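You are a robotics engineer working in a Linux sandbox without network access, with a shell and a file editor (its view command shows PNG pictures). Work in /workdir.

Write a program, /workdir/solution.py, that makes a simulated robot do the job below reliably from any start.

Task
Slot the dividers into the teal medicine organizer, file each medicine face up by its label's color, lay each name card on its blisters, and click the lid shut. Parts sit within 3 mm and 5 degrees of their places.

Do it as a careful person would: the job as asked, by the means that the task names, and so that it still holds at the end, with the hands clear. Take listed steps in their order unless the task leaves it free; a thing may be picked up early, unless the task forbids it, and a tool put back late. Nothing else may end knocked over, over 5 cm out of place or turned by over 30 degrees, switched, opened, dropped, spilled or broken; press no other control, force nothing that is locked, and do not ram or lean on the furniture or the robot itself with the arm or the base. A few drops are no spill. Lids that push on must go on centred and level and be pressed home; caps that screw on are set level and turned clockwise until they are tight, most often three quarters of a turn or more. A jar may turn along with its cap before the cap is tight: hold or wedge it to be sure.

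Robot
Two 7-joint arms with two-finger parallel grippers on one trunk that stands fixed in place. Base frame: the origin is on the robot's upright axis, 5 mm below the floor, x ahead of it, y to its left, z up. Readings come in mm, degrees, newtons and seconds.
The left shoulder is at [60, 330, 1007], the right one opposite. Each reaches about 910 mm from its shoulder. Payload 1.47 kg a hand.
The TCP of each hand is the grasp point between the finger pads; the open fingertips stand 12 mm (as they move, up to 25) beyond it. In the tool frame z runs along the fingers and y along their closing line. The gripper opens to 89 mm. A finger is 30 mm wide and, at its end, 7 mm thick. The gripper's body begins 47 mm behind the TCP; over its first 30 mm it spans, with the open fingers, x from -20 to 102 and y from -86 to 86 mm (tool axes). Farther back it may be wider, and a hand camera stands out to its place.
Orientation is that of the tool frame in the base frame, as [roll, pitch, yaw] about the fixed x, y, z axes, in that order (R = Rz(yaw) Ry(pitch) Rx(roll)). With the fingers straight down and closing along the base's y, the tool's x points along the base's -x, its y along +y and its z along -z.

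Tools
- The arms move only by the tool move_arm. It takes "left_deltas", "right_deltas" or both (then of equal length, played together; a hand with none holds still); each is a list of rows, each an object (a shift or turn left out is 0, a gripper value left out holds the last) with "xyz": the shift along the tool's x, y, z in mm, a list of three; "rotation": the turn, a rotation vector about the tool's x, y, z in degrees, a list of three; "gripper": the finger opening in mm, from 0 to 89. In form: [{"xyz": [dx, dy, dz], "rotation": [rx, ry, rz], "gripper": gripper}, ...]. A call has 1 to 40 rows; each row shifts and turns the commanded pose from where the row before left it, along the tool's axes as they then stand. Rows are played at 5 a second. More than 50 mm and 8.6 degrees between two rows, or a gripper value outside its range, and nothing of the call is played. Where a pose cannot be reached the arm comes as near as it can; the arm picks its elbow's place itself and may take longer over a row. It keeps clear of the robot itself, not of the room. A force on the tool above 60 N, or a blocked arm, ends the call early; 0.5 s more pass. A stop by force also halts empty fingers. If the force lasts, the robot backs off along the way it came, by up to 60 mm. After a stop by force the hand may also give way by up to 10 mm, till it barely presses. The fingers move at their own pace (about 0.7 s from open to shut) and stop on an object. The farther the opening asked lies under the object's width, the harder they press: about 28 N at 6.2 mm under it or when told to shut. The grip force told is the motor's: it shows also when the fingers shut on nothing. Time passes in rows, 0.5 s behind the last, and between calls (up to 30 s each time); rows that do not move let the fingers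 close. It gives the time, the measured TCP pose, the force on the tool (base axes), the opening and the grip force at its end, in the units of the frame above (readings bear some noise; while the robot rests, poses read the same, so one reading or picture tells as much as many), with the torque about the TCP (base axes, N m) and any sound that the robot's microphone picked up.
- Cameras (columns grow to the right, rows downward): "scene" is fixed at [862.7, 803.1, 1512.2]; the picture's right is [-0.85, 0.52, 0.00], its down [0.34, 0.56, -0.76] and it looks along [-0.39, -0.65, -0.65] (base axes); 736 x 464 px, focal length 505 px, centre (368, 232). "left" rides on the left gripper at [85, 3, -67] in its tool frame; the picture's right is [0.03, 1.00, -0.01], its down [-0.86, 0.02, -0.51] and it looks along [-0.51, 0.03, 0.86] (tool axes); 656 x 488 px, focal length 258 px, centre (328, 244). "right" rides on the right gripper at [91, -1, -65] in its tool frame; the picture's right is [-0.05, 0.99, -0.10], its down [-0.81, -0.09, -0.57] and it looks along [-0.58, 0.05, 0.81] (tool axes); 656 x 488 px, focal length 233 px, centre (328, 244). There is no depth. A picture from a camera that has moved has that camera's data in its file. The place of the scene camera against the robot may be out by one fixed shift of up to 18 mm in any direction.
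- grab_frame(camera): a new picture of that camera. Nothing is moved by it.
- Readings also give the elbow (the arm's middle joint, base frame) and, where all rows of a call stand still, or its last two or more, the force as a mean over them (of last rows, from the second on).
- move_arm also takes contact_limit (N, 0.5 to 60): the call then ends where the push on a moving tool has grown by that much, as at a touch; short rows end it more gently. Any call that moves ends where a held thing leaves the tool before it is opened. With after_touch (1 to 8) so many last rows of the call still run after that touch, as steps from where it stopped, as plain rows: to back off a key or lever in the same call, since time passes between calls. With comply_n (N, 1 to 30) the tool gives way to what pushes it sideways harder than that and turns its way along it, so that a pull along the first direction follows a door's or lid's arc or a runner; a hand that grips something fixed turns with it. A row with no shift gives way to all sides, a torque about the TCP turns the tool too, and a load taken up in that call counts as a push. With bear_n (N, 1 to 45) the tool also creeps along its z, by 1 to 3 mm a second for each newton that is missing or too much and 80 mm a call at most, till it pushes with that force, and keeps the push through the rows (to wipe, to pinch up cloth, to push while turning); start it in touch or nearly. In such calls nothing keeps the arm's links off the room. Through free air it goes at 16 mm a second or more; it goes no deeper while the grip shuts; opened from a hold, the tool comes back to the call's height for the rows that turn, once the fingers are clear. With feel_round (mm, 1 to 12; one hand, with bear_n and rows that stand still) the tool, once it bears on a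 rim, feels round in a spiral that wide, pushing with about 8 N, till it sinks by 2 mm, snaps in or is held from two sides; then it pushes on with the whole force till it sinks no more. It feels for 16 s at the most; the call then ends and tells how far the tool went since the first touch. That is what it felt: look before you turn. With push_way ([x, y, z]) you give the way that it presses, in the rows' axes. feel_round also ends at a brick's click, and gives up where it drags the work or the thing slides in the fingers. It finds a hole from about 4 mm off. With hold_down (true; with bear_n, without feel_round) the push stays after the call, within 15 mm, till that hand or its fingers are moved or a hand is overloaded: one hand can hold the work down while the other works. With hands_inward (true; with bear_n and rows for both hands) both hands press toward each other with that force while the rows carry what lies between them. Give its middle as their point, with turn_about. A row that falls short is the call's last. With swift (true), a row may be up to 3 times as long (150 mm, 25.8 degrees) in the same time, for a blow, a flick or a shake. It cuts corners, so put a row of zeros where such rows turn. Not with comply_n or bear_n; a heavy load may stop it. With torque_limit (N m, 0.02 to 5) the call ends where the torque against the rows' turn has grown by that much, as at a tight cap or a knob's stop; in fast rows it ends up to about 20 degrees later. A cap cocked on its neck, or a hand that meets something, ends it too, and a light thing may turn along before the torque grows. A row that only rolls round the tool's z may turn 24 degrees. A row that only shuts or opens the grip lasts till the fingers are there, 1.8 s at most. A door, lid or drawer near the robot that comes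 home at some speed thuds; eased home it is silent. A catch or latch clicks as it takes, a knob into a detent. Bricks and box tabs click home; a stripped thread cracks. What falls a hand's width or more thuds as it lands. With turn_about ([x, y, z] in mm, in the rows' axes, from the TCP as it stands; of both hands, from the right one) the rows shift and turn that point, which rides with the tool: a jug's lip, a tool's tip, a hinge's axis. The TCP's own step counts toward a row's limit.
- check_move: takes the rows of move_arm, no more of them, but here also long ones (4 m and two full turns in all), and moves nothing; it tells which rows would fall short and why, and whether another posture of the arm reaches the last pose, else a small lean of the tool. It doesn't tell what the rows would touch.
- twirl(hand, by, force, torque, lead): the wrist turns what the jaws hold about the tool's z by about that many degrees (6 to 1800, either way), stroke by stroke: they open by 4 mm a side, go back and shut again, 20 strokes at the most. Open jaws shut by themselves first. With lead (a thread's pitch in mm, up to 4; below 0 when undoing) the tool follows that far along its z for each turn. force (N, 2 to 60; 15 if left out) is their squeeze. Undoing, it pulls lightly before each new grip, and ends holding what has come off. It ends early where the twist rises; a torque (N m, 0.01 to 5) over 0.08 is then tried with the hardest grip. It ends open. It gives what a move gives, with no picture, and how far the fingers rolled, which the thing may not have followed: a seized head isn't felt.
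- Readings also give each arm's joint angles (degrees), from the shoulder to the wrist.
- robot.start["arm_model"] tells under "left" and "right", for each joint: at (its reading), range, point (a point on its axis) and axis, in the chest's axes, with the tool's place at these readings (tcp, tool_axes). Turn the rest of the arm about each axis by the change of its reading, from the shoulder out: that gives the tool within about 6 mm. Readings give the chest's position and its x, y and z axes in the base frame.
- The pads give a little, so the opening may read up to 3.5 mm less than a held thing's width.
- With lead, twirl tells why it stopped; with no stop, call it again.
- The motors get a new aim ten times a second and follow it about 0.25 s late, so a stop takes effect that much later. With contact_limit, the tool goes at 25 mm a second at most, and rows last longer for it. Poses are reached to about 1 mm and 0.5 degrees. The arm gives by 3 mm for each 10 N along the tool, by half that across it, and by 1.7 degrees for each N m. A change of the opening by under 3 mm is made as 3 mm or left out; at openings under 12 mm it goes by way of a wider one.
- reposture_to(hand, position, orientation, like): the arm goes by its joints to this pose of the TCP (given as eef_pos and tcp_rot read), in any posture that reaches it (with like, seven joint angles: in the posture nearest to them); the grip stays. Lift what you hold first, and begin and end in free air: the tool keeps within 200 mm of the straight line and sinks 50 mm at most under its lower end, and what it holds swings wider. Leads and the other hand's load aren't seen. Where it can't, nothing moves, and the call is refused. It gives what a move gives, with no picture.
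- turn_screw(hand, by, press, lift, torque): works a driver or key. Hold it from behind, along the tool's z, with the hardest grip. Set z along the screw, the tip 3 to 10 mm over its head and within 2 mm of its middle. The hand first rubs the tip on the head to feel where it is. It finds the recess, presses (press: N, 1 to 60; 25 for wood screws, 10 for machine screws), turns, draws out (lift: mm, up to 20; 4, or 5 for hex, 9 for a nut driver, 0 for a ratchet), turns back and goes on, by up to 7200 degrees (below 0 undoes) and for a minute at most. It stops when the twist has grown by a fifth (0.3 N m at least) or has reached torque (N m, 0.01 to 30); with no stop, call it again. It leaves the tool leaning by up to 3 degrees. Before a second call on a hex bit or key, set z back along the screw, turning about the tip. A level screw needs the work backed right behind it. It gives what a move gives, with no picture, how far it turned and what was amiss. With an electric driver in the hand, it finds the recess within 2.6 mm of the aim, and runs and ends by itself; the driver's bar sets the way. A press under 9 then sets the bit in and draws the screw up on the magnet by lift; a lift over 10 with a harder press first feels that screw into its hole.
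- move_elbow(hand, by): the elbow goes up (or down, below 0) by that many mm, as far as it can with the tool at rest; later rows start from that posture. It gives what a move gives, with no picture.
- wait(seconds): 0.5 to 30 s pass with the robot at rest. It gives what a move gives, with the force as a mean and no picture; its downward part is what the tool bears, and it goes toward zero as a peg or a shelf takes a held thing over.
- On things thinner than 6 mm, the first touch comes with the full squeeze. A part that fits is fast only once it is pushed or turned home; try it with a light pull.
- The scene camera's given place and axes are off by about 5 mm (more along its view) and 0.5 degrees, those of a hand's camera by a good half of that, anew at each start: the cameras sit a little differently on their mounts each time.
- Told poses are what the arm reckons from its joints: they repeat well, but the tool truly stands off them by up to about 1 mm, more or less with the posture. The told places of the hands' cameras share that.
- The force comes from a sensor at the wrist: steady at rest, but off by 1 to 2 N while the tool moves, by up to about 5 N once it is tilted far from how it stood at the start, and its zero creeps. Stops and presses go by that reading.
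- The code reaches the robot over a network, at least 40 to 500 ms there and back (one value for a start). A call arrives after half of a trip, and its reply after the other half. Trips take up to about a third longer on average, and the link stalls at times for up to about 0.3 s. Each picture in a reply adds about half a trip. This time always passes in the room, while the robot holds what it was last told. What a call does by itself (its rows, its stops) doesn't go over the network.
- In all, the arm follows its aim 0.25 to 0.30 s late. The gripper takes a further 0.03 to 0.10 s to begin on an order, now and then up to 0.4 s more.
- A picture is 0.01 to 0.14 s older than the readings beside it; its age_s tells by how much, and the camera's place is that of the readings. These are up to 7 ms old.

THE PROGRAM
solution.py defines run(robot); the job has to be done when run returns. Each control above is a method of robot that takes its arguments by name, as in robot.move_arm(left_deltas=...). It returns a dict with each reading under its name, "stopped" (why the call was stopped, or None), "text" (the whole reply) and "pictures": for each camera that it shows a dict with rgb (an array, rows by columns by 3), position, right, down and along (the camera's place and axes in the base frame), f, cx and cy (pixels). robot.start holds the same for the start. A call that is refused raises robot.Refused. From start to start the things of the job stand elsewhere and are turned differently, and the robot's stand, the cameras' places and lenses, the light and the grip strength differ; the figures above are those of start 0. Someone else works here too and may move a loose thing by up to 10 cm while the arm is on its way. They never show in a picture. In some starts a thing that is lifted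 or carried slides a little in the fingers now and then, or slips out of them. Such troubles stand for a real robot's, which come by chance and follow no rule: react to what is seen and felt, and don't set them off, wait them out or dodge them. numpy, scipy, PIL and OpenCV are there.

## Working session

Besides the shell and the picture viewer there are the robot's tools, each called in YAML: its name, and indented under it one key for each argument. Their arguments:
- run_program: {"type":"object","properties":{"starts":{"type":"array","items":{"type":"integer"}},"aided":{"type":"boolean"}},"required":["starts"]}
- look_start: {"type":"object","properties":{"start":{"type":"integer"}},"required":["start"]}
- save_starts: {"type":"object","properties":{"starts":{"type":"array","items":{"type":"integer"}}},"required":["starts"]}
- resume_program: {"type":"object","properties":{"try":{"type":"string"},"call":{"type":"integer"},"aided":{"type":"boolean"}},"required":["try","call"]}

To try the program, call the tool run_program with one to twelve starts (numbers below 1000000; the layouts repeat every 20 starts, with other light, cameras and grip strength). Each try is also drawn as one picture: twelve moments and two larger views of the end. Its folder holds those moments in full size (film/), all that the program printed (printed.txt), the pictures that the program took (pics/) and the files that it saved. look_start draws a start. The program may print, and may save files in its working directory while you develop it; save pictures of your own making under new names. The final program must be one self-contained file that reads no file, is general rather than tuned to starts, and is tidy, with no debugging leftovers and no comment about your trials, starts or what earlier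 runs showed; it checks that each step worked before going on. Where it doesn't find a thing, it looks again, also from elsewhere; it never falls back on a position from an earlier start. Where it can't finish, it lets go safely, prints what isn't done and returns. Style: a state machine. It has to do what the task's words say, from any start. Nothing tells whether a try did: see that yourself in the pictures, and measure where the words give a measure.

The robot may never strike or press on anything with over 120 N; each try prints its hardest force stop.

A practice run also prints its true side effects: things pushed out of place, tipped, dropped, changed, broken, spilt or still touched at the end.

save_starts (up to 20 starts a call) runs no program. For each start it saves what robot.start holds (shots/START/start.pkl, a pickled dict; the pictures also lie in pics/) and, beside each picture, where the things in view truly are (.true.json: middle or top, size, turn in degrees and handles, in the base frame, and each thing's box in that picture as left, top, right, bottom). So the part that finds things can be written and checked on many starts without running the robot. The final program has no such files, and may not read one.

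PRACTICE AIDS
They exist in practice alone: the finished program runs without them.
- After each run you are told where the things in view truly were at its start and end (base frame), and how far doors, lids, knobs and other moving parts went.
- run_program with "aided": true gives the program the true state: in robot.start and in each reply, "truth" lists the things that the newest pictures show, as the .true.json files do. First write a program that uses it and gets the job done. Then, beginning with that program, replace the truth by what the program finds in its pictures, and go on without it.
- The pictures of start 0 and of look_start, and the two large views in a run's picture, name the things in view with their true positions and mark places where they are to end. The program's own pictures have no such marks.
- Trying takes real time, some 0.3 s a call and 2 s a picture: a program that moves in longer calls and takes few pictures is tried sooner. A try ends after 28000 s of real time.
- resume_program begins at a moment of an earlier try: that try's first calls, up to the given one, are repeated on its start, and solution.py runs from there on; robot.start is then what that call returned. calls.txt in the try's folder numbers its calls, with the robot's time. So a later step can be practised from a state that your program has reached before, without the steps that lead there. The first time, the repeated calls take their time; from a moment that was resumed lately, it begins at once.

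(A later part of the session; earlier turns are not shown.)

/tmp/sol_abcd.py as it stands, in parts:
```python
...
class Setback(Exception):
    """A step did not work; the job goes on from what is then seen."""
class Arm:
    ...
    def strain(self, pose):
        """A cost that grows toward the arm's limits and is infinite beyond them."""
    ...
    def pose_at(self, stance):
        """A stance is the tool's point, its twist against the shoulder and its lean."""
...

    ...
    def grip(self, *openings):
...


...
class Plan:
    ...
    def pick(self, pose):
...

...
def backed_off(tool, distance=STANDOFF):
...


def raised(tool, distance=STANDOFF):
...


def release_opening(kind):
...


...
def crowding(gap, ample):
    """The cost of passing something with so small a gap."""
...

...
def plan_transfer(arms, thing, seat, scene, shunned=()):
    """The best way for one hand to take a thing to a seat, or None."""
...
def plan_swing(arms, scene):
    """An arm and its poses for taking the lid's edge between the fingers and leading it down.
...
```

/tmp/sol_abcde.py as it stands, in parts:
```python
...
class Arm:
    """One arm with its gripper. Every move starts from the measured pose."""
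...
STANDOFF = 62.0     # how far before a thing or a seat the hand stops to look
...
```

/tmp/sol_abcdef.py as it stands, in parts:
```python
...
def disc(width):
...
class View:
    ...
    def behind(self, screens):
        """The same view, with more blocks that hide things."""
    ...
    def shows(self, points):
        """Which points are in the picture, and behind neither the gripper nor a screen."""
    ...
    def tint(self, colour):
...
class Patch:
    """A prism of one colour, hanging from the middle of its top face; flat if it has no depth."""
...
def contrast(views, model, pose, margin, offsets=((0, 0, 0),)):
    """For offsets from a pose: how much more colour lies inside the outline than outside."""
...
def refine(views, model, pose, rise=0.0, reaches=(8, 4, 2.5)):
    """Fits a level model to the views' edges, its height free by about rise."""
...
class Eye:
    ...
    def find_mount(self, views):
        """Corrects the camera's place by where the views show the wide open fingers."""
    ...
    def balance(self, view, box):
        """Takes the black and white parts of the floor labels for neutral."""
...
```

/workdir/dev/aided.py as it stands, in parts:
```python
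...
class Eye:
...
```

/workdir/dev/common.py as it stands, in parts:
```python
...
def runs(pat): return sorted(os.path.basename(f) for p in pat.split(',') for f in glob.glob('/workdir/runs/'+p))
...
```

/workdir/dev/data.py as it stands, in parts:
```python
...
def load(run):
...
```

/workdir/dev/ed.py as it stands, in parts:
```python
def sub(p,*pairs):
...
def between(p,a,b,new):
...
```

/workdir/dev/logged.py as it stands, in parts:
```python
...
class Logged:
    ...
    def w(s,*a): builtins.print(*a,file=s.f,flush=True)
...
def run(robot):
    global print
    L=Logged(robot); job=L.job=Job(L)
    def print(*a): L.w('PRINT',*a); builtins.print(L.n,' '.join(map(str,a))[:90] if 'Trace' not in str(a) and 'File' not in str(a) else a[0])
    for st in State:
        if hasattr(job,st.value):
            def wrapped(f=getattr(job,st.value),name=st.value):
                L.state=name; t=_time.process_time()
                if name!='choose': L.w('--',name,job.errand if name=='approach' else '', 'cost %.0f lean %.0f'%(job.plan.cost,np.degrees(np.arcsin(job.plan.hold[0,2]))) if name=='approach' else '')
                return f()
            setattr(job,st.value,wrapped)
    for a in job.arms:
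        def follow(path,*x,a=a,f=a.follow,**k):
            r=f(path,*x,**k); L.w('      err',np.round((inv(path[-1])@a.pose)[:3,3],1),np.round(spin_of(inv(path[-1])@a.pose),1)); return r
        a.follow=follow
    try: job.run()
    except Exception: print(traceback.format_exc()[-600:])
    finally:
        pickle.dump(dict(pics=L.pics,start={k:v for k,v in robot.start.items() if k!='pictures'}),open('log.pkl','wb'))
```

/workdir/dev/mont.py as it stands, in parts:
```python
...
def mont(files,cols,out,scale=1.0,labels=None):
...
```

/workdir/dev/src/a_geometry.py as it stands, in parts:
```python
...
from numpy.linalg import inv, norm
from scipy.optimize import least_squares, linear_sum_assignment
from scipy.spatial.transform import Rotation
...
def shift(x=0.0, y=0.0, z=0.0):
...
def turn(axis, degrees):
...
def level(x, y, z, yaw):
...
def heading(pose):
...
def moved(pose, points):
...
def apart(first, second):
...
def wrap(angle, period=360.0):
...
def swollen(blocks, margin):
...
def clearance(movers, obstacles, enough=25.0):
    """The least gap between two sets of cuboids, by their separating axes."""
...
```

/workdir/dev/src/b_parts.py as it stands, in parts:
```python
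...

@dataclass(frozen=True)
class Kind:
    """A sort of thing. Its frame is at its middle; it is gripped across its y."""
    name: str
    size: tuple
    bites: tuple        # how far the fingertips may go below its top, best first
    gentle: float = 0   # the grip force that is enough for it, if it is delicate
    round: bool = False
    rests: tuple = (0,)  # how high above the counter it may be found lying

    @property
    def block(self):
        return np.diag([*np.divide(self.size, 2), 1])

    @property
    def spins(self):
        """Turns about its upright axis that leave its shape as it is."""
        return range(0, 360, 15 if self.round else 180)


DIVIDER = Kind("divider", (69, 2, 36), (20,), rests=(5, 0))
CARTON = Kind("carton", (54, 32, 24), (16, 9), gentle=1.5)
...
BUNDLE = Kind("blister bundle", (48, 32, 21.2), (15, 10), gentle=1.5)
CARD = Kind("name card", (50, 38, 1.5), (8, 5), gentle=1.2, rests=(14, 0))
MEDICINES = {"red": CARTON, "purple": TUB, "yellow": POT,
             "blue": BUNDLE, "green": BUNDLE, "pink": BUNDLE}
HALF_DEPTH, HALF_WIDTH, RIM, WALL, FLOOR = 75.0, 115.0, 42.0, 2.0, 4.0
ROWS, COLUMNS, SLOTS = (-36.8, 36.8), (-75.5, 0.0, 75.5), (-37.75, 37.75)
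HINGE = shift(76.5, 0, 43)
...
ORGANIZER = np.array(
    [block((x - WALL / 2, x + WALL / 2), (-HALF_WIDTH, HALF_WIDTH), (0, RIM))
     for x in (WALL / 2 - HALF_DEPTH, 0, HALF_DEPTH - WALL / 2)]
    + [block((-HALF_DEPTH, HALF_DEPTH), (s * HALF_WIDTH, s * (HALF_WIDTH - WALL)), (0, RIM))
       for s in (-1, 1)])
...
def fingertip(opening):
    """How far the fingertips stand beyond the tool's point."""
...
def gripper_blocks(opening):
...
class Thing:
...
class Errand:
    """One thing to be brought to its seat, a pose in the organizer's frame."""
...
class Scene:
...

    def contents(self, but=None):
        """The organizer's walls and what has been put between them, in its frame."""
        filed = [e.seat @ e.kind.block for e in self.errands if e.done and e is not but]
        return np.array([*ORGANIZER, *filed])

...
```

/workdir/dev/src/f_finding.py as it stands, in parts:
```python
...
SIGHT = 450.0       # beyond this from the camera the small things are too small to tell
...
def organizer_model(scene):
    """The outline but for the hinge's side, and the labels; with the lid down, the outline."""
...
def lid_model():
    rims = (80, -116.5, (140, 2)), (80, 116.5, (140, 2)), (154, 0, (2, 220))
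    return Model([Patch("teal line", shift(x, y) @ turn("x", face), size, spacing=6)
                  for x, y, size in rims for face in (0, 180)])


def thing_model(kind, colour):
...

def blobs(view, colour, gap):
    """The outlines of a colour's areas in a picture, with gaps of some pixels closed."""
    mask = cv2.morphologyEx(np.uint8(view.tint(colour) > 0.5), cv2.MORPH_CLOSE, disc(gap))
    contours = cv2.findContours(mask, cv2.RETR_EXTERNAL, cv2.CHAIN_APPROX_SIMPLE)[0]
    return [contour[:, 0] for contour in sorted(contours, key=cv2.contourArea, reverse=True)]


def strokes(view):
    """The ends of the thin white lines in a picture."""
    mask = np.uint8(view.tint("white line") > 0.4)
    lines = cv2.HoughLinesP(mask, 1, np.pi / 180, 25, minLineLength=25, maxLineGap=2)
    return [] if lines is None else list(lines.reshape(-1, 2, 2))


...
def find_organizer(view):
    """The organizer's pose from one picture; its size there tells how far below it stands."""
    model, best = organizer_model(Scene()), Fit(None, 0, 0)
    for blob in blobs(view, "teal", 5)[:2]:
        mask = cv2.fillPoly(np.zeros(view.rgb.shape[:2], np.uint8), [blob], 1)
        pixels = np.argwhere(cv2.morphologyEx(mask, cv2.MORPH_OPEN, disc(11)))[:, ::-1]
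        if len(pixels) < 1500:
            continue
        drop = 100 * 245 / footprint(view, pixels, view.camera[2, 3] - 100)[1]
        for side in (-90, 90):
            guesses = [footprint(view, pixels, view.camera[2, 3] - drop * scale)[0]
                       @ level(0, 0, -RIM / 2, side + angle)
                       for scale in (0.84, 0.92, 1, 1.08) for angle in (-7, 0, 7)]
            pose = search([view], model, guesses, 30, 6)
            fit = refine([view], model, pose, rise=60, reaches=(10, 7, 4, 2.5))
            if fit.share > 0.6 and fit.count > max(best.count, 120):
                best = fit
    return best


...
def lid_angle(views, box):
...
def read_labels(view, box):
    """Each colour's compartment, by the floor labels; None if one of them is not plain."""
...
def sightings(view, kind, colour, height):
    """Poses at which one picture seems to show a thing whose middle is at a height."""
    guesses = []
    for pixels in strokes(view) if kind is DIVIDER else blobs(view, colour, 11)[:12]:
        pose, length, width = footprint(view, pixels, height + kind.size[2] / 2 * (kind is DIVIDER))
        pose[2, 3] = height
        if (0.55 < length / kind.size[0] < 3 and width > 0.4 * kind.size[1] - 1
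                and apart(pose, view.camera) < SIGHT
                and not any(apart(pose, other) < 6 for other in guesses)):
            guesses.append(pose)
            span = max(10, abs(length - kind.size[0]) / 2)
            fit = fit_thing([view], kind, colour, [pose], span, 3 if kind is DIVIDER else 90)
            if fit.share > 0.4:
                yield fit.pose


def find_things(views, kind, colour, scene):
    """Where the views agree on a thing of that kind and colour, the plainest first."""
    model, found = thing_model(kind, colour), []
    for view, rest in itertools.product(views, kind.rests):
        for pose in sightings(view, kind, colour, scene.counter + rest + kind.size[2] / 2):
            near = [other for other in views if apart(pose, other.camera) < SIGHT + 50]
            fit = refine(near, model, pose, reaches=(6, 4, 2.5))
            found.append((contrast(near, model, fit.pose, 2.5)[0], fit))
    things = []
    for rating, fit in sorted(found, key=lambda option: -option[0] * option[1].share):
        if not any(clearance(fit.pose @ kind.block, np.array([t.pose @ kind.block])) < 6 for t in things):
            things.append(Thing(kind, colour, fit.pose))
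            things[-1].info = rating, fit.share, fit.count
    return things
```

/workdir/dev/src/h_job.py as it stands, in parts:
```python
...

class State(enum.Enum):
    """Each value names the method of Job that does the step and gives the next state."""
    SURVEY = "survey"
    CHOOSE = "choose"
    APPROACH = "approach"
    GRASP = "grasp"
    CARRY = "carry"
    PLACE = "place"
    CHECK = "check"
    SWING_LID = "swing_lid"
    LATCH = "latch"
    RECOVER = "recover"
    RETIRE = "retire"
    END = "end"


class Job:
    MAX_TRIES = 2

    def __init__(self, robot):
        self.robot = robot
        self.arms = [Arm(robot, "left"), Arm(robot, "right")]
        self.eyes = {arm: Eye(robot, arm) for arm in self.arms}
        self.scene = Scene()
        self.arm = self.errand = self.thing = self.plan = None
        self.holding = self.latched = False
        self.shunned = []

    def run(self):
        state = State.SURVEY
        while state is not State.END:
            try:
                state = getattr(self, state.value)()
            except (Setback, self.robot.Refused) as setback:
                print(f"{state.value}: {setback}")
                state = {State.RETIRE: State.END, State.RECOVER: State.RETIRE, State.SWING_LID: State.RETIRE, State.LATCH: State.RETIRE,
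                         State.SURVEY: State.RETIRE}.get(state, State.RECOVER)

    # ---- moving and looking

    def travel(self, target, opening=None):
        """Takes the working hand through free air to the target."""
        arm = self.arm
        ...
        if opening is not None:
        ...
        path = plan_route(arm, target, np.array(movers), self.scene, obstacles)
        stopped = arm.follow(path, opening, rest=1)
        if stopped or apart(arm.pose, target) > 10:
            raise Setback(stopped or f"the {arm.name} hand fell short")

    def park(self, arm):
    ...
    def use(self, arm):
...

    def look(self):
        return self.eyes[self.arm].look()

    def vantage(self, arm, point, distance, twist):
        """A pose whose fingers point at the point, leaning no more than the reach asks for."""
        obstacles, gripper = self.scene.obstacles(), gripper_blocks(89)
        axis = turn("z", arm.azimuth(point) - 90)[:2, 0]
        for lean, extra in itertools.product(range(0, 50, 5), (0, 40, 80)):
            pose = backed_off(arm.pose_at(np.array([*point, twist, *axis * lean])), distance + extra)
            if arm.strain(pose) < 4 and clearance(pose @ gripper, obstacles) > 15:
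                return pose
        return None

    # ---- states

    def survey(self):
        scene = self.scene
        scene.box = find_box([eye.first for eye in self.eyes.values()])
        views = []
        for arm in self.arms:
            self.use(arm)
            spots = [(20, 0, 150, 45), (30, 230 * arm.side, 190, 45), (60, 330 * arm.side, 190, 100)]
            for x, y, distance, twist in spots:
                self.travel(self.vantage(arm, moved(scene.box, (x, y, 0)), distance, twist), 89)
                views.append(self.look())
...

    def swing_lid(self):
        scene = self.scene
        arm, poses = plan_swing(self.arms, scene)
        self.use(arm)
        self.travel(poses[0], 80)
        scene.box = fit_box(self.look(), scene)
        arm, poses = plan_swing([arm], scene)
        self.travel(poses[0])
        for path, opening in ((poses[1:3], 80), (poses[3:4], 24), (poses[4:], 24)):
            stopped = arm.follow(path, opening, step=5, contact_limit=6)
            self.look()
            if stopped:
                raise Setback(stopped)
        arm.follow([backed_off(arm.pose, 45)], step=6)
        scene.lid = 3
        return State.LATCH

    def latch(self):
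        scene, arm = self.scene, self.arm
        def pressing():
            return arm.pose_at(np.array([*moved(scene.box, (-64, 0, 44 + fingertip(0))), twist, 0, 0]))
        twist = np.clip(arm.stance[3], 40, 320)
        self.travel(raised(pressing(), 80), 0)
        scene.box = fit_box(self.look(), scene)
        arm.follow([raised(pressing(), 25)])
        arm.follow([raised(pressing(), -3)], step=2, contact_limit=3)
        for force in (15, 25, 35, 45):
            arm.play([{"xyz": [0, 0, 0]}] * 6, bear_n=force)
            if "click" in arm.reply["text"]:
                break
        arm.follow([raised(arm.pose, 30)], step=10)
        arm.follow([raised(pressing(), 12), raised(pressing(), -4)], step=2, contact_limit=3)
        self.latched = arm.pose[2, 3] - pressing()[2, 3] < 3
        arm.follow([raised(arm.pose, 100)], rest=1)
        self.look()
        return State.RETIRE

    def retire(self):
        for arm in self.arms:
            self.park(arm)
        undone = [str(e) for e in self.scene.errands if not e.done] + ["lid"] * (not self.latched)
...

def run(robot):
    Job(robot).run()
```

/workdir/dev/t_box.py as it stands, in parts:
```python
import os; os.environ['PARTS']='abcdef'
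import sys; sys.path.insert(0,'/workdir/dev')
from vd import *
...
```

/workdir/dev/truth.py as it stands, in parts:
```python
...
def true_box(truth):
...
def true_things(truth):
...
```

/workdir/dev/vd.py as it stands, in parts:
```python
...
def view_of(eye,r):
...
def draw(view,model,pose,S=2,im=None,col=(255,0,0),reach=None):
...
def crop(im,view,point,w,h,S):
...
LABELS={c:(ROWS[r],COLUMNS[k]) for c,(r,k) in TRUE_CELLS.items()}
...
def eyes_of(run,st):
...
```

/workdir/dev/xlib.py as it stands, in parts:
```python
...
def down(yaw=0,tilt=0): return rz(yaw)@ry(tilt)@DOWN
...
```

```bash
cd /workdir && python3 - <<'E'
import sys; sys.path.insert(0,'/workdir/dev')
from ed import *
f='/workdir/dev/src/f_finding.py'
sub(f,'Patch("teal line", shift(x, y) @','Patch("teal line", shift(x, y, -2) @')
between(f,'def blobs','def strokes','''def blobs(view, colour, gap):
    """The pixels of a colour's areas, largest first; gaps of some pixels don't part them."""
    mask = np.uint8(view.tint(colour) > 0.5)
    groups = cv2.connectedComponents(cv2.dilate(mask, disc(gap)))[1] * mask
    sizes = np.bincount(groups.ravel())[1:]
    return [np.argwhere(groups == i + 1)[:, ::-1] for i in np.argsort(-sizes)[:12] if sizes[i] > 60]


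''')
sub(f,'''        mask = cv2.fillPoly(np.zeros(view.rgb.shape[:2], np.uint8), [blob], 1)
        pixels = np.argwhere(cv2.morphologyEx(mask, cv2.MORPH_OPEN, disc(11)))[:, ::-1]
        if len(pixels) < 1500:
            continue
''','','''    for blob in blobs(view, "teal", 5)[:2]:
''','''    teal = binary_fill_holes(binary_closing(view.tint("teal") > 0.5, disc(5)))
    for pixels in blobs(binary_opening(teal, disc(11)), 1)[:2]:
''','''def blobs(view, colour, gap):
    """The pixels of a colour's areas''','''def blobs(mask, gap):
    """The pixels of a mask's areas''','''    mask = np.uint8(view.tint(colour) > 0.5)
    groups = cv2.connectedComponents(cv2.dilate(mask,''','''    groups = cv2.connectedComponents(cv2.dilate(np.uint8(mask),''','blobs(view, colour, 11)[:12]','blobs(view.tint(colour) > 0.5, 11)')
between(f,'def find_things',None,'''def settle(views, kind, colour, pose, scene):
    """Fits a thing with its height free, and sets it on the rest that this height tells."""
    model = thing_model(kind, colour)
    fit = refine(views, model, pose, rise=15, reaches=(6, 4, 2.5))
    rests = (FLOOR,) if scene.contains(fit.pose) else kind.rests
    gap = min((scene.counter + rest + kind.size[2] / 2 - fit.pose[2, 3] for rest in rests), key=abs)
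    if abs(gap) < 3.5:
        fit = refine(views, model, shift(z=gap) @ fit.pose, reaches=(4, 2.5))
    plain = fit.share > (0.7 if kind is DIVIDER else 0.42) and fit.count > 50
    walls = scene.box @ np.array([*ORGANIZER, HINGE @ block((-4, 4), (-115, 115), (-4, 4))])
    return fit if plain and clearance(fit.pose @ kind.core, walls) > -3 else None


def find_things(views, kind, colour, scene):
    """Where the views agree on things of that kind and colour, the plainest first."""
    found = []
    for view in views:
        for pose in sightings(view, kind, colour, scene.counter + kind.rests[0] + kind.size[2] / 2):
            near = [other for other in views if apart(pose, other.camera) < SIGHT + 50]
            fit = settle(near, kind, colour, pose, scene)
            if fit and fit.count > 90:
                rating = contrast(near, thing_model(kind, colour), fit.pose, 2.5)[0] * fit.share
                found.append((rating, fit.pose))
    things = []
    for rating, pose in sorted(found, key=lambda option: -option[0]):
        if rating > 0.14 and all(apart(pose, thing.pose) > 18 for thing in things):
            things.append(Thing(kind, colour, pose))
    return things


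''')
sub('/workdir/dev/src/a_geometry.py','from scipy.optimize','from scipy.ndimage import binary_closing, binary_fill_holes, binary_opening\nfrom scipy.optimize')
sub('/workdir/dev/src/b_parts.py','''    @property
    def spins''','''    @property
    def core(self):
        """A block that lies wholly within it."""
        return self.block @ np.diag([0.7, 0.7, 1, 1]) if self.round else self.block

    @property
    def spins''','''    def contents(''','''    def contains(self, pose):
        x, y, _ = np.abs(moved(inv(self.box), pose[:3, 3]))
        return x < HALF_DEPTH and y < HALF_WIDTH

    def offset(self, pose, errand):
        """How far a pose is off an errand's seat, and by what angle."""
        error = inv(self.box @ errand.seat) @ pose
        return (max(norm(error[:2, 3]), abs(error[2, 3])),
                0 if errand.kind.round else abs(wrap(heading(error), 180)))

    def contents(''','''@dataclass
class Scene:''','''def list_errands(labels):
    """The dividers, then the medicines by their labels' colours, then the cards on the blisters."""
    errands = [Errand(DIVIDER, "white", shift(x, y, FLOOR + DIVIDER.size[2] / 2), 0)
               for x in ROWS[::-1] for y in SLOTS[::-1]]
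    for colour, kind in MEDICINES.items():
        floor = level(*labels[colour], FLOOR, -90)
        errands.append(Errand(kind, colour, floor @ shift(z=kind.size[2] / 2), 1))
        if kind is BUNDLE:
            errands.append(Errand(CARD, colour, floor @ shift(z=kind.size[2] + CARD.size[2] / 2), 2))
    return sorted(errands, key=lambda errand: errand.stage)


@dataclass
class Scene:''')
f='/workdir/dev/src/h_job.py'
between(f,'class State','    # ---- moving and looking','''class State(enum.Enum):
    """Each value names the method of Job that does the step and gives the next state."""
    LOCATE = "locate"
    SURVEY = "survey"
    SEARCH = "search"
    CHOOSE = "choose"
    APPROACH = "approach"
    GRASP = "grasp"
    CARRY = "carry"
    PLACE = "place"
    CHECK = "check"
    SWING_LID = "swing_lid"
    LATCH = "latch"
    LET_GO = "let_go"
    RETIRE = "retire"
    END = "end"


# Rounds of looking: x, and y to the arm's side, in the organizer's frame; distance; twist.
TOURS = (((20, 0, 150, 45), (0, 220, 190, 45), (50, 320, 190, 100)),
         ((0, 30, 150, 80), (-30, 200, 170, 110), (90, 240, 200, 60)),
         ((-20, -20, 150, 110), (-90, 150, 190, 40), (0, 400, 230, 60)))

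# Where a divider is tried about its slot, along it and across it.
NUDGES = (0, 0), (0, 0), (2.5, 0), (-2.5, 0), (0, 1.5), (0, -1.5), (5, 0), (-5, 0)


class Job:
    MAX_TRIES = 5       # for one errand, or for the lid
    MAX_SETBACKS = 25

    def __init__(self, robot):
        self.robot = robot
        self.arms = [Arm(robot, "left"), Arm(robot, "right")]
        self.eyes = {arm: Eye(robot, arm) for arm in self.arms}
        self.scene = Scene()
        self.arm = self.arms[0]
        self.errand = self.thing = self.plan = None
        self.holding = self.latched = False
        self.setbacks = self.tours = self.lid_tries = self.misses = 0
        self.shunned = []

    def run(self):
        state = State.LOCATE
        while state is not State.END:
            try:
                state = getattr(self, state.value)()
            except (Setback, self.robot.Refused) as setback:
                print(f"{state.value}: {setback}")
                self.setbacks += 1
                given_up = self.setbacks > self.MAX_SETBACKS + 1
                state = (State.END if state is State.RETIRE
                         else State.RETIRE if given_up else State.LET_GO)
        undone = [str(e) for e in self.scene.errands if not e.done] + ["lid"] * (not self.latched)
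        if not self.scene.errands:
            print("Nothing is done: the organizer and its labels were not made out.")
        else:
            print("Not done: " + ", ".join(undone) if undone else "The organizer is filled and shut.")

''')
between(f,'    def look(self)','    def vantage','''    def look(self):
        view = self.eyes[self.arm].look()
        if self.holding:
            return view.behind([view.tool @ inv(self.plan.hold) @ swollen(self.thing.kind.block, 2)])
        return view

    def track_organizer(self, view):
        """Takes the organizer's pose from a view, if that shows it plainly."""
        fit = fit_organizer([view], self.scene)
        plain = fit.share > 0.5 and fit.count > 80
        if plain:
            self.scene.box = fit.pose
        return plain

    def aside(self, tool, frame):
        """A clear pose near a tool's pose from which a second picture tells more."""
        obstacles, gripper = self.scene.obstacles(), gripper_blocks(60)
        offsets = [(x, y, 25) for x in (45, 0) for y in (-50, 50)] + [(0, 0, 50)]
        poses = [shift(*frame[:3, :3] @ offset) @ tool for offset in offsets]
        return min(poses, key=lambda pose: (
            self.arm.strain(pose) + crowding(clearance(pose @ gripper, obstacles), 15)
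            - apart(pose, tool) / 5 + apart(pose, self.arm.pose) / 100))

''')
between(f,'    # ---- states','    def swing_lid','''    def tour(self, arm):
        """Pictures of the organizer and of the counter on an arm's side of it."""
        self.use(arm)
        views = []
        for x, y, distance, twist in TOURS[self.tours // 2 % len(TOURS)]:
            pose = self.vantage(arm, moved(self.scene.box, (x, y * arm.side, 0)), distance, twist)
            if pose is not None:
                self.travel(pose, 89)
                views.append(self.look())
                if len(views) == 1:
                    self.track_organizer(views[0])
        self.tours += 1
        if not views:
            raise Setback(f"the {arm.name} hand cannot get over the work")
        return views

    def take_stock(self, views):
        """Notes the lid's angle, and where the things are that are not yet in their places."""
        scene = self.scene
        scene.lid = lid_angle(views, scene.box)
        views = [view.behind(scene.box @ ORGANIZER) for view in views]
        scene.things = []
        wanted = [(e.kind, e.colour) for e in scene.errands if not e.done]
        for kind, colour in dict.fromkeys(wanted):
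            filed = [e for e in scene.errands if e.done and e.kind is kind]
            loose = [thing for thing in find_things(views, kind, colour, scene)
                     if all(scene.offset(thing.pose, e)[0] > 10 for e in filed)]
            scene.things += loose[:wanted.count((kind, colour))]

    def accept(self, thing, errand):
        """Ticks an errand off if the thing sits in its place."""
        distance, angle = self.scene.offset(thing.pose, errand)
        if (thing.kind, thing.colour) == (errand.kind, errand.colour) and distance < 2.7 and angle < 4.5:
            errand.done = True
            self.scene.things.remove(thing)
        return errand.done

    # ---- states

    def locate(self):
        """Finds the organizer roughly, moving the hands only at their height."""
        views = [eye.first for eye in self.eyes.values()]
        stations = itertools.product(((330, -150), (380, 60), (260, -250)), self.arms)
        while (fit := max(map(find_organizer, views), key=lambda fit: fit.count)).pose is None:
            (ahead, outward), self.arm = next(stations, ((0, 0), self.arm))
            if not ahead:
                return State.RETIRE
            stance, arm = self.arm.stance, self.arm
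            station = np.array([*arm.shoulder[:2] + (ahead, outward * arm.side), *stance[2:]])
            arm.follow([arm.pose_at(s) for s in np.linspace(stance, station, 8)[1:]], rest=1)
            views = [self.look()]
            arm.follow([arm.pose_at(s) for s in np.linspace(station, stance, 8)[1:]])
        self.scene.box = fit.pose
        return State.SURVEY

    def survey(self):
        """Tunes both cameras, reads the labels and finds the things."""
        scene, views = self.scene, []
        for arm, eye in self.eyes.items():
            own = self.tour(arm)
            if not eye.find_mount(own):
                raise Setback(f"the {arm.name} camera does not make out its fingers")
            box = find_organizer(own[0]).pose
            if box is None:
                raise Setback(f"the {arm.name} camera does not make out the organizer")
            eye.balance(own[0], box)
            scene.box, scene.labels = box, read_labels(own[0], box) or scene.labels
            self.track_organizer(own[0])
            views += own
        if not scene.labels:
            raise Setback("the labels cannot be read")
        scene.errands = list_errands(scene.labels)
        self.take_stock(views)
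        return State.CHOOSE

    def search(self):
        arms = sorted(self.arms, key=lambda arm: arm is not self.arm)
        self.take_stock([view for arm in arms for view in self.tour(arm)])
        return State.CHOOSE

    def choose(self):
        scene = self.scene
        for errand in scene.errands:
            any(errand.done or self.accept(thing, errand) for thing in list(scene.things))
        filed = [e.colour for e in scene.errands if e.done]
        waiting = [e for e in scene.errands if not e.done and e.tries < self.MAX_TRIES
                   and (e.kind is not CARD or e.colour in filed)]
        if not waiting:
            return State.SWING_LID
        waiting = [e for e in waiting if e.stage == waiting[0].stage]
        options = []
        for errand in waiting[:1] if waiting[0].kind is DIVIDER else waiting:
            things = [t for t in scene.things if (t.kind, t.colour) == (errand.kind, errand.colour)]
            quarters = (0, 90) if errand.kind is CARTON else (0,)
            for thing, quarter in itertools.product(things, quarters):
                seat = errand.seat @ turn("z", quarter)
                plan = plan_transfer(self.arms, thing, scene.box @ seat, scene, self.shunned)
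                if plan:
                    options.append((plan, errand, thing, seat))
        if not options:
            print(f"choose: no {waiting[0]} is seen where a hand can take it")
            waiting[0].tries += 1
            return State.SEARCH
        self.plan, self.errand, self.thing, self.errand.seat = min(
            options, key=lambda o: o[0].cost + 20 * (o[0].arm is not self.arm))
        self.errand.tries += 1
        return State.APPROACH

    def approach(self):
        """Measures the thing from beside its standoff and from there."""
        plan, thing, scene = self.plan, self.thing, self.scene
        self.use(plan.arm)
        expected, views = thing.pose, []
        standoff = backed_off(plan.pick(expected))
        for pose in self.aside(standoff, expected @ turn("z", plan.pick_spin)), standoff:
            self.travel(pose, plan.opening)
            views.append(self.look().behind(scene.box @ scene.contents()))
        rough = fit_thing(views, thing.kind, thing.colour, [expected])
        fit = settle(views, thing.kind, thing.colour, rough.pose, scene)
        if not fit or refine(views[1:], thing_model(thing.kind, thing.colour), fit.pose).share < 0.25:
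            print(f"approach: the {self.errand} is not where it was")
            return State.SEARCH
        thing.pose = fit.pose
        if self.accept(thing, self.errand) or apart(fit.pose, expected) > 7:
            return State.CHOOSE
        return State.GRASP

    def grasp(self):
        arm, plan, kind = self.arm, self.plan, self.thing.kind
        tool = plan.pick(self.thing.pose)
        if arm.follow([backed_off(tool, STANDOFF - 15), tool], step=5, contact_limit=4):
            self.shunned.append(tool)
            raise Setback(f"the hand met something on its way to the {self.errand}")
        width = kind.size[1]
        if kind.gentle:
            for opening in np.arange(width - 0.55, width - 2.5, -0.2):
                arm.grip(opening + 4, opening)
                if arm.squeeze >= kind.gentle:
                    break
        else:
            arm.grip(max(0, width - 2))
        if arm.squeeze < 1 or abs(arm.opening - width) > (1.2 if kind is DIVIDER else 3):
            raise Setback(f"the fingers missed the {self.errand}")
        plan.hold = plan.hold @ shift(*(inv(tool) @ arm.pose)[:3, 3] * (1, 0, 1))
        self.holding, self.misses = True, 0
        self.move([backed_off(arm.pose, distance) for distance in (5, 15, STANDOFF)], step=25)
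        return State.CARRY

    def carry(self):
        tool = self.plan.place(self.scene.box @ self.errand.seat)
        self.travel(raised(tool))
        if not self.track_organizer(self.look()):
            self.travel(raised(tool, 2 * STANDOFF))
            if not self.track_organizer(self.look()):
                raise Setback("the organizer is not where it was")
        if apart(raised(self.plan.place(self.scene.box @ self.errand.seat)), self.arm.pose) < 7:
            return State.PLACE
        return self.try_again()

    def try_again(self):
        self.misses += 1
        if self.misses >= (len(NUDGES) if self.thing.kind is DIVIDER else 4):
            raise Setback(f"the {self.errand} does not go down to its seat")
        return State.CARRY

    def place(self):
        arm, scene, kind = self.arm, self.scene, self.thing.kind
        nudge = shift(*NUDGES[self.misses * (kind is DIVIDER)])
        tool = self.plan.place(scene.box @ self.errand.seat @ nudge)
        self.move([raised(tool, 50)], step=10)
        self.move([raised(tool, 45), tool], step=5, contact_limit=7 if kind is DIVIDER else 4)
        fit = refine([self.look()], organizer_model(scene), scene.box)
        if arm.pose[2, 3] - tool[2, 3] > 10 or fit.share < 0.3 or apart(fit.pose, scene.box) > 5:
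            self.move([raised(arm.pose, tool[2, 3] + STANDOFF - arm.pose[2, 3])], step=10)
            return self.try_again()
        self.release()
        return State.CHECK

    def release(self):
        self.arm.grip(release_opening(self.thing.kind))
        self.holding = False
        self.move([raised(self.arm.pose, height) for height in (4, 12, 26, STANDOFF)], rest=1)

    def check(self):
        scene, thing, view = self.scene, self.thing, self.look()
        self.track_organizer(view)
        fit = fit_thing([view.behind(scene.box @ scene.contents())], thing.kind, thing.colour,
                        [scene.box @ self.errand.seat], span=5, sweep=5)
        if fit.share < 0.4:
            print(f"check: the {self.errand} is not seen in its place")
            return State.SEARCH
        thing.pose = fit.pose
        if not self.accept(thing, self.errand):
            print(f"check: the {self.errand} is off its place")
        return State.CHOOSE

    def let_go(self):
        """Puts a held thing back where it was taken, and lifts the hand clear."""
        arm, scene = self.arm, self.scene
        if self.holding:
            tool = self.plan.pick(self.thing.pose)
            try:
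                self.travel(backed_off(tool))
                self.move([tool], step=5, contact_limit=4)
            finally:
                self.release()
        elif arm.pose[2, 3] < scene.counter + 130:
            arm.follow([backed_off(arm.pose, 3), backed_off(arm.pose)],
                       min(89, arm.opening + 4), step=10)
        if self.setbacks > self.MAX_SETBACKS or self.lid_tries >= self.MAX_TRIES:
            return State.RETIRE
        return State.SEARCH if scene.errands else State.SURVEY

''')
sub(f,'''        stopped = arm.follow(path, opening, rest=1)
        if stopped or apart(arm.pose, target) > 10:
            raise Setback(stopped or f"the {arm.name} hand fell short")
''','''        self.move(path, opening, rest=1)
        if apart(arm.pose, target) > 10:
            raise Setback(f"the {arm.name} hand fell short")
''','''    def travel(''','''    def move(self, path, opening=None, **options):
        """Tells whether a touch ended the move; any other stop is a setback."""
        stopped = self.arm.follow(path, opening, **options)
        if stopped and "left the tool" in stopped:
            self.holding = False
            raise Setback(f"the {self.errand} slipped out of the fingers")
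        if stopped and "contact_limit" not in options:
            raise Setback(stopped)
        return bool(stopped)

    def travel(''')
between(f,'    def swing_lid','def run(robot)','''    def swing_lid(self):
        """Takes the lid's edge loosely between the fingers and leads it down."""
        scene = self.scene
        self.lid_tries += 1
        arm, poses = plan_swing(self.arms, scene)
        self.use(arm)
        self.travel(poses[0], 80)
        self.track_organizer(self.look())
        arm, poses = plan_swing([arm], scene)
        self.travel(poses[0])
        for path, opening in ((poses[1:3], 80), (poses[3:4], 24), (poses[4:], 24)):
            if self.move(path, opening, step=5, contact_limit=6):
                raise Setback("the lid does not swing freely")
        self.move([backed_off(arm.pose, 45)], step=6)
        scene.lid = 3
        return State.LATCH

    def latch(self):
        """Presses on the lid over its catch, harder each time, until it stays down."""
        scene, arm = self.scene, self.arm
        twist = np.clip(arm.stance[3], 40, 320)

        def over_catch(height):
            point = moved(scene.box, (-64, 0, RIM + 2 + fingertip(0) + height))
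            return arm.pose_at(np.array([*point, twist, 0, 0]))

        def gape():
            self.move([over_catch(20)], step=10)
            self.move([over_catch(-5)], step=2, contact_limit=3)
            return arm.pose[2, 3] - over_catch(0)[2, 3]

        self.travel(over_catch(80), 0)
        self.track_organizer(self.look())
        gape()
        for force in (18, 30, 45, 55):
            self.move([over_catch(-20)], step=1, contact_limit=force)
            if "click" in arm.reply["text"]:
                break
        self.latched = abs(gape()) < 3
        self.move([over_catch(100)], rest=1)
        return State.RETIRE

    def retire(self):
        for arm in self.arms:
            self.park(arm)
        return State.END


''')
sub('/workdir/dev/logged.py',"    try: job.run()","""    global fit_organizer,settle,fit_thing
    def fo(views,scene,f=fit_organizer):
        r=f(views,scene); B=true_box(L.pics[-1]['truth'] or [])
        L.w('      BOX %.2f %d'%(r.share,r.count),'moved %.1f'%apart(r.pose,scene.box),*([] if B is None else ['E',np.round((inv(B)@r.pose)[:3,3],1),round(heading(inv(B)@r.pose),1)])); return r
    def rep(tag,r,kind,colour):
        T=[t for t in true_things(L.pics[-1]['truth'] or []) if t.kind is kind and t.colour==colour]
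        if r is None: return L.w('     ',tag,kind.name,None)
        E=inv(min(T,key=lambda t:apart(t.pose,r.pose)).pose)@r.pose if T else None
        L.w('     ',tag,kind.name,'%.2f %d'%(r.share,r.count),'off %.1f %.1f'%job.scene.offset(r.pose,job.errand),*([] if E is None else ['E',np.round(E[:3,3],1),round(wrap(heading(E),180),1)*(not kind.round)]))
    def se(views,kind,colour,*a,f=settle):
        r=f(views,kind,colour,*a)
        if L.state=='approach': rep('FIT',r,kind,colour)
        return r
    def ft(views,kind,colour,*a,f=fit_thing,**k):
        r=f(views,kind,colour,*a,**k)
        if L.state=='check': rep('CHK',r,kind,colour)
        return r
    fit_organizer,settle,fit_thing=fo,se,ft
    try: job.run()""")
E
cp dev/src/h_job.py tmp/h_job_v1.py; python3 dev/build.py abcdefgh dev/truth.py dev/logged.py
cat > dev/t_survey.py <<'E'
import os; os.environ['PARTS']='abcdef'
import sys; sys.path.insert(0,'/workdir/dev')
from vd import *
ims=[]; lab=[]
for run in runs(sys.argv[1] if sys.argv[1:] else '007*,008*'):
    st,recs=data.load(run); E=eyes_of(run,st); R=[r for r in recs if r['state']=='survey']; B=true_box(R[0]['truth']); sc=Scene(box=B)
    V=[view_of(E[r['cam']],r).behind(B@ORGANIZER) for r in R]; T=sum((true_things(r['truth']) for r in R),[]); t0=time.time()
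    assert all(read_labels(V[i],find_organizer(V[i]).pose)==LABELS for i in(0,3))
    for kind,colour in {(t.kind,t.colour) for t in T}:
        n=0
        for t in find_things(V,kind,colour,sc):
            u=min((u for u in T if (u.kind,u.colour)==(kind,colour)),key=lambda u:apart(u.pose,t.pose)); d=apart(u.pose,t.pose); a=0 if kind.round else abs(wrap(heading(inv(u.pose)@t.pose),180))
            n+=d<15
            if d>3.5 or a>4:
                v=min(V,key=lambda v:apart(v.camera,t.pose)+1e3*(not v.shows(t.pose[None,:3,3])[0]))
                ims.append(crop(draw(v,thing_model(kind,colour),t.pose,reach=2.5),v,t.pose[:3,3],240,240,2)); lab.append('%s %s %.1f after %d'%(run[9:],kind.name[:6],d,n))
        if n!=(4 if kind is DIVIDER else 1): print(run,kind.name,colour,n)
    print(lid_angle(V,B),end=' ')
print(time.time()-t0,lab)
if ims: mont(ims[:32],8,'/workdir/tmp/m.png',1,lab)
E
python3 dev/t_box.py & python3 dev/t_survey.py; wait
```

```text
1458 lines
0.29172205924987793 2 ['- 1.4 0.3/1.00 334', 'M 6.5 0.4/0.95 292']
007_start0 blister bundle blue 0
122.0 122.0 124.0 122.0 008_start103 divider white 3
122.0 121.0 122.0 123.0 123.0 123.0 008_start110 pot yellow 0
123.0 122.0 122.0 122.0 122.0 13.277957677841187 ['2 carton 158.3 after 1', '2 bliste 360.5 after 1', '101 name c 470.2 after 1', '101 divide 268.4 after 3', '105 name c 317.3 after 1', '105 divide 247.1 after 3', '107 bliste 603.5 after 1', '108 carton 113.4 after 1', '108 divide 206.6 after 4', '108 divide 219.8 after 4', '115 divide 231.7 after 1', '115 divide 260.0 after 1']
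```

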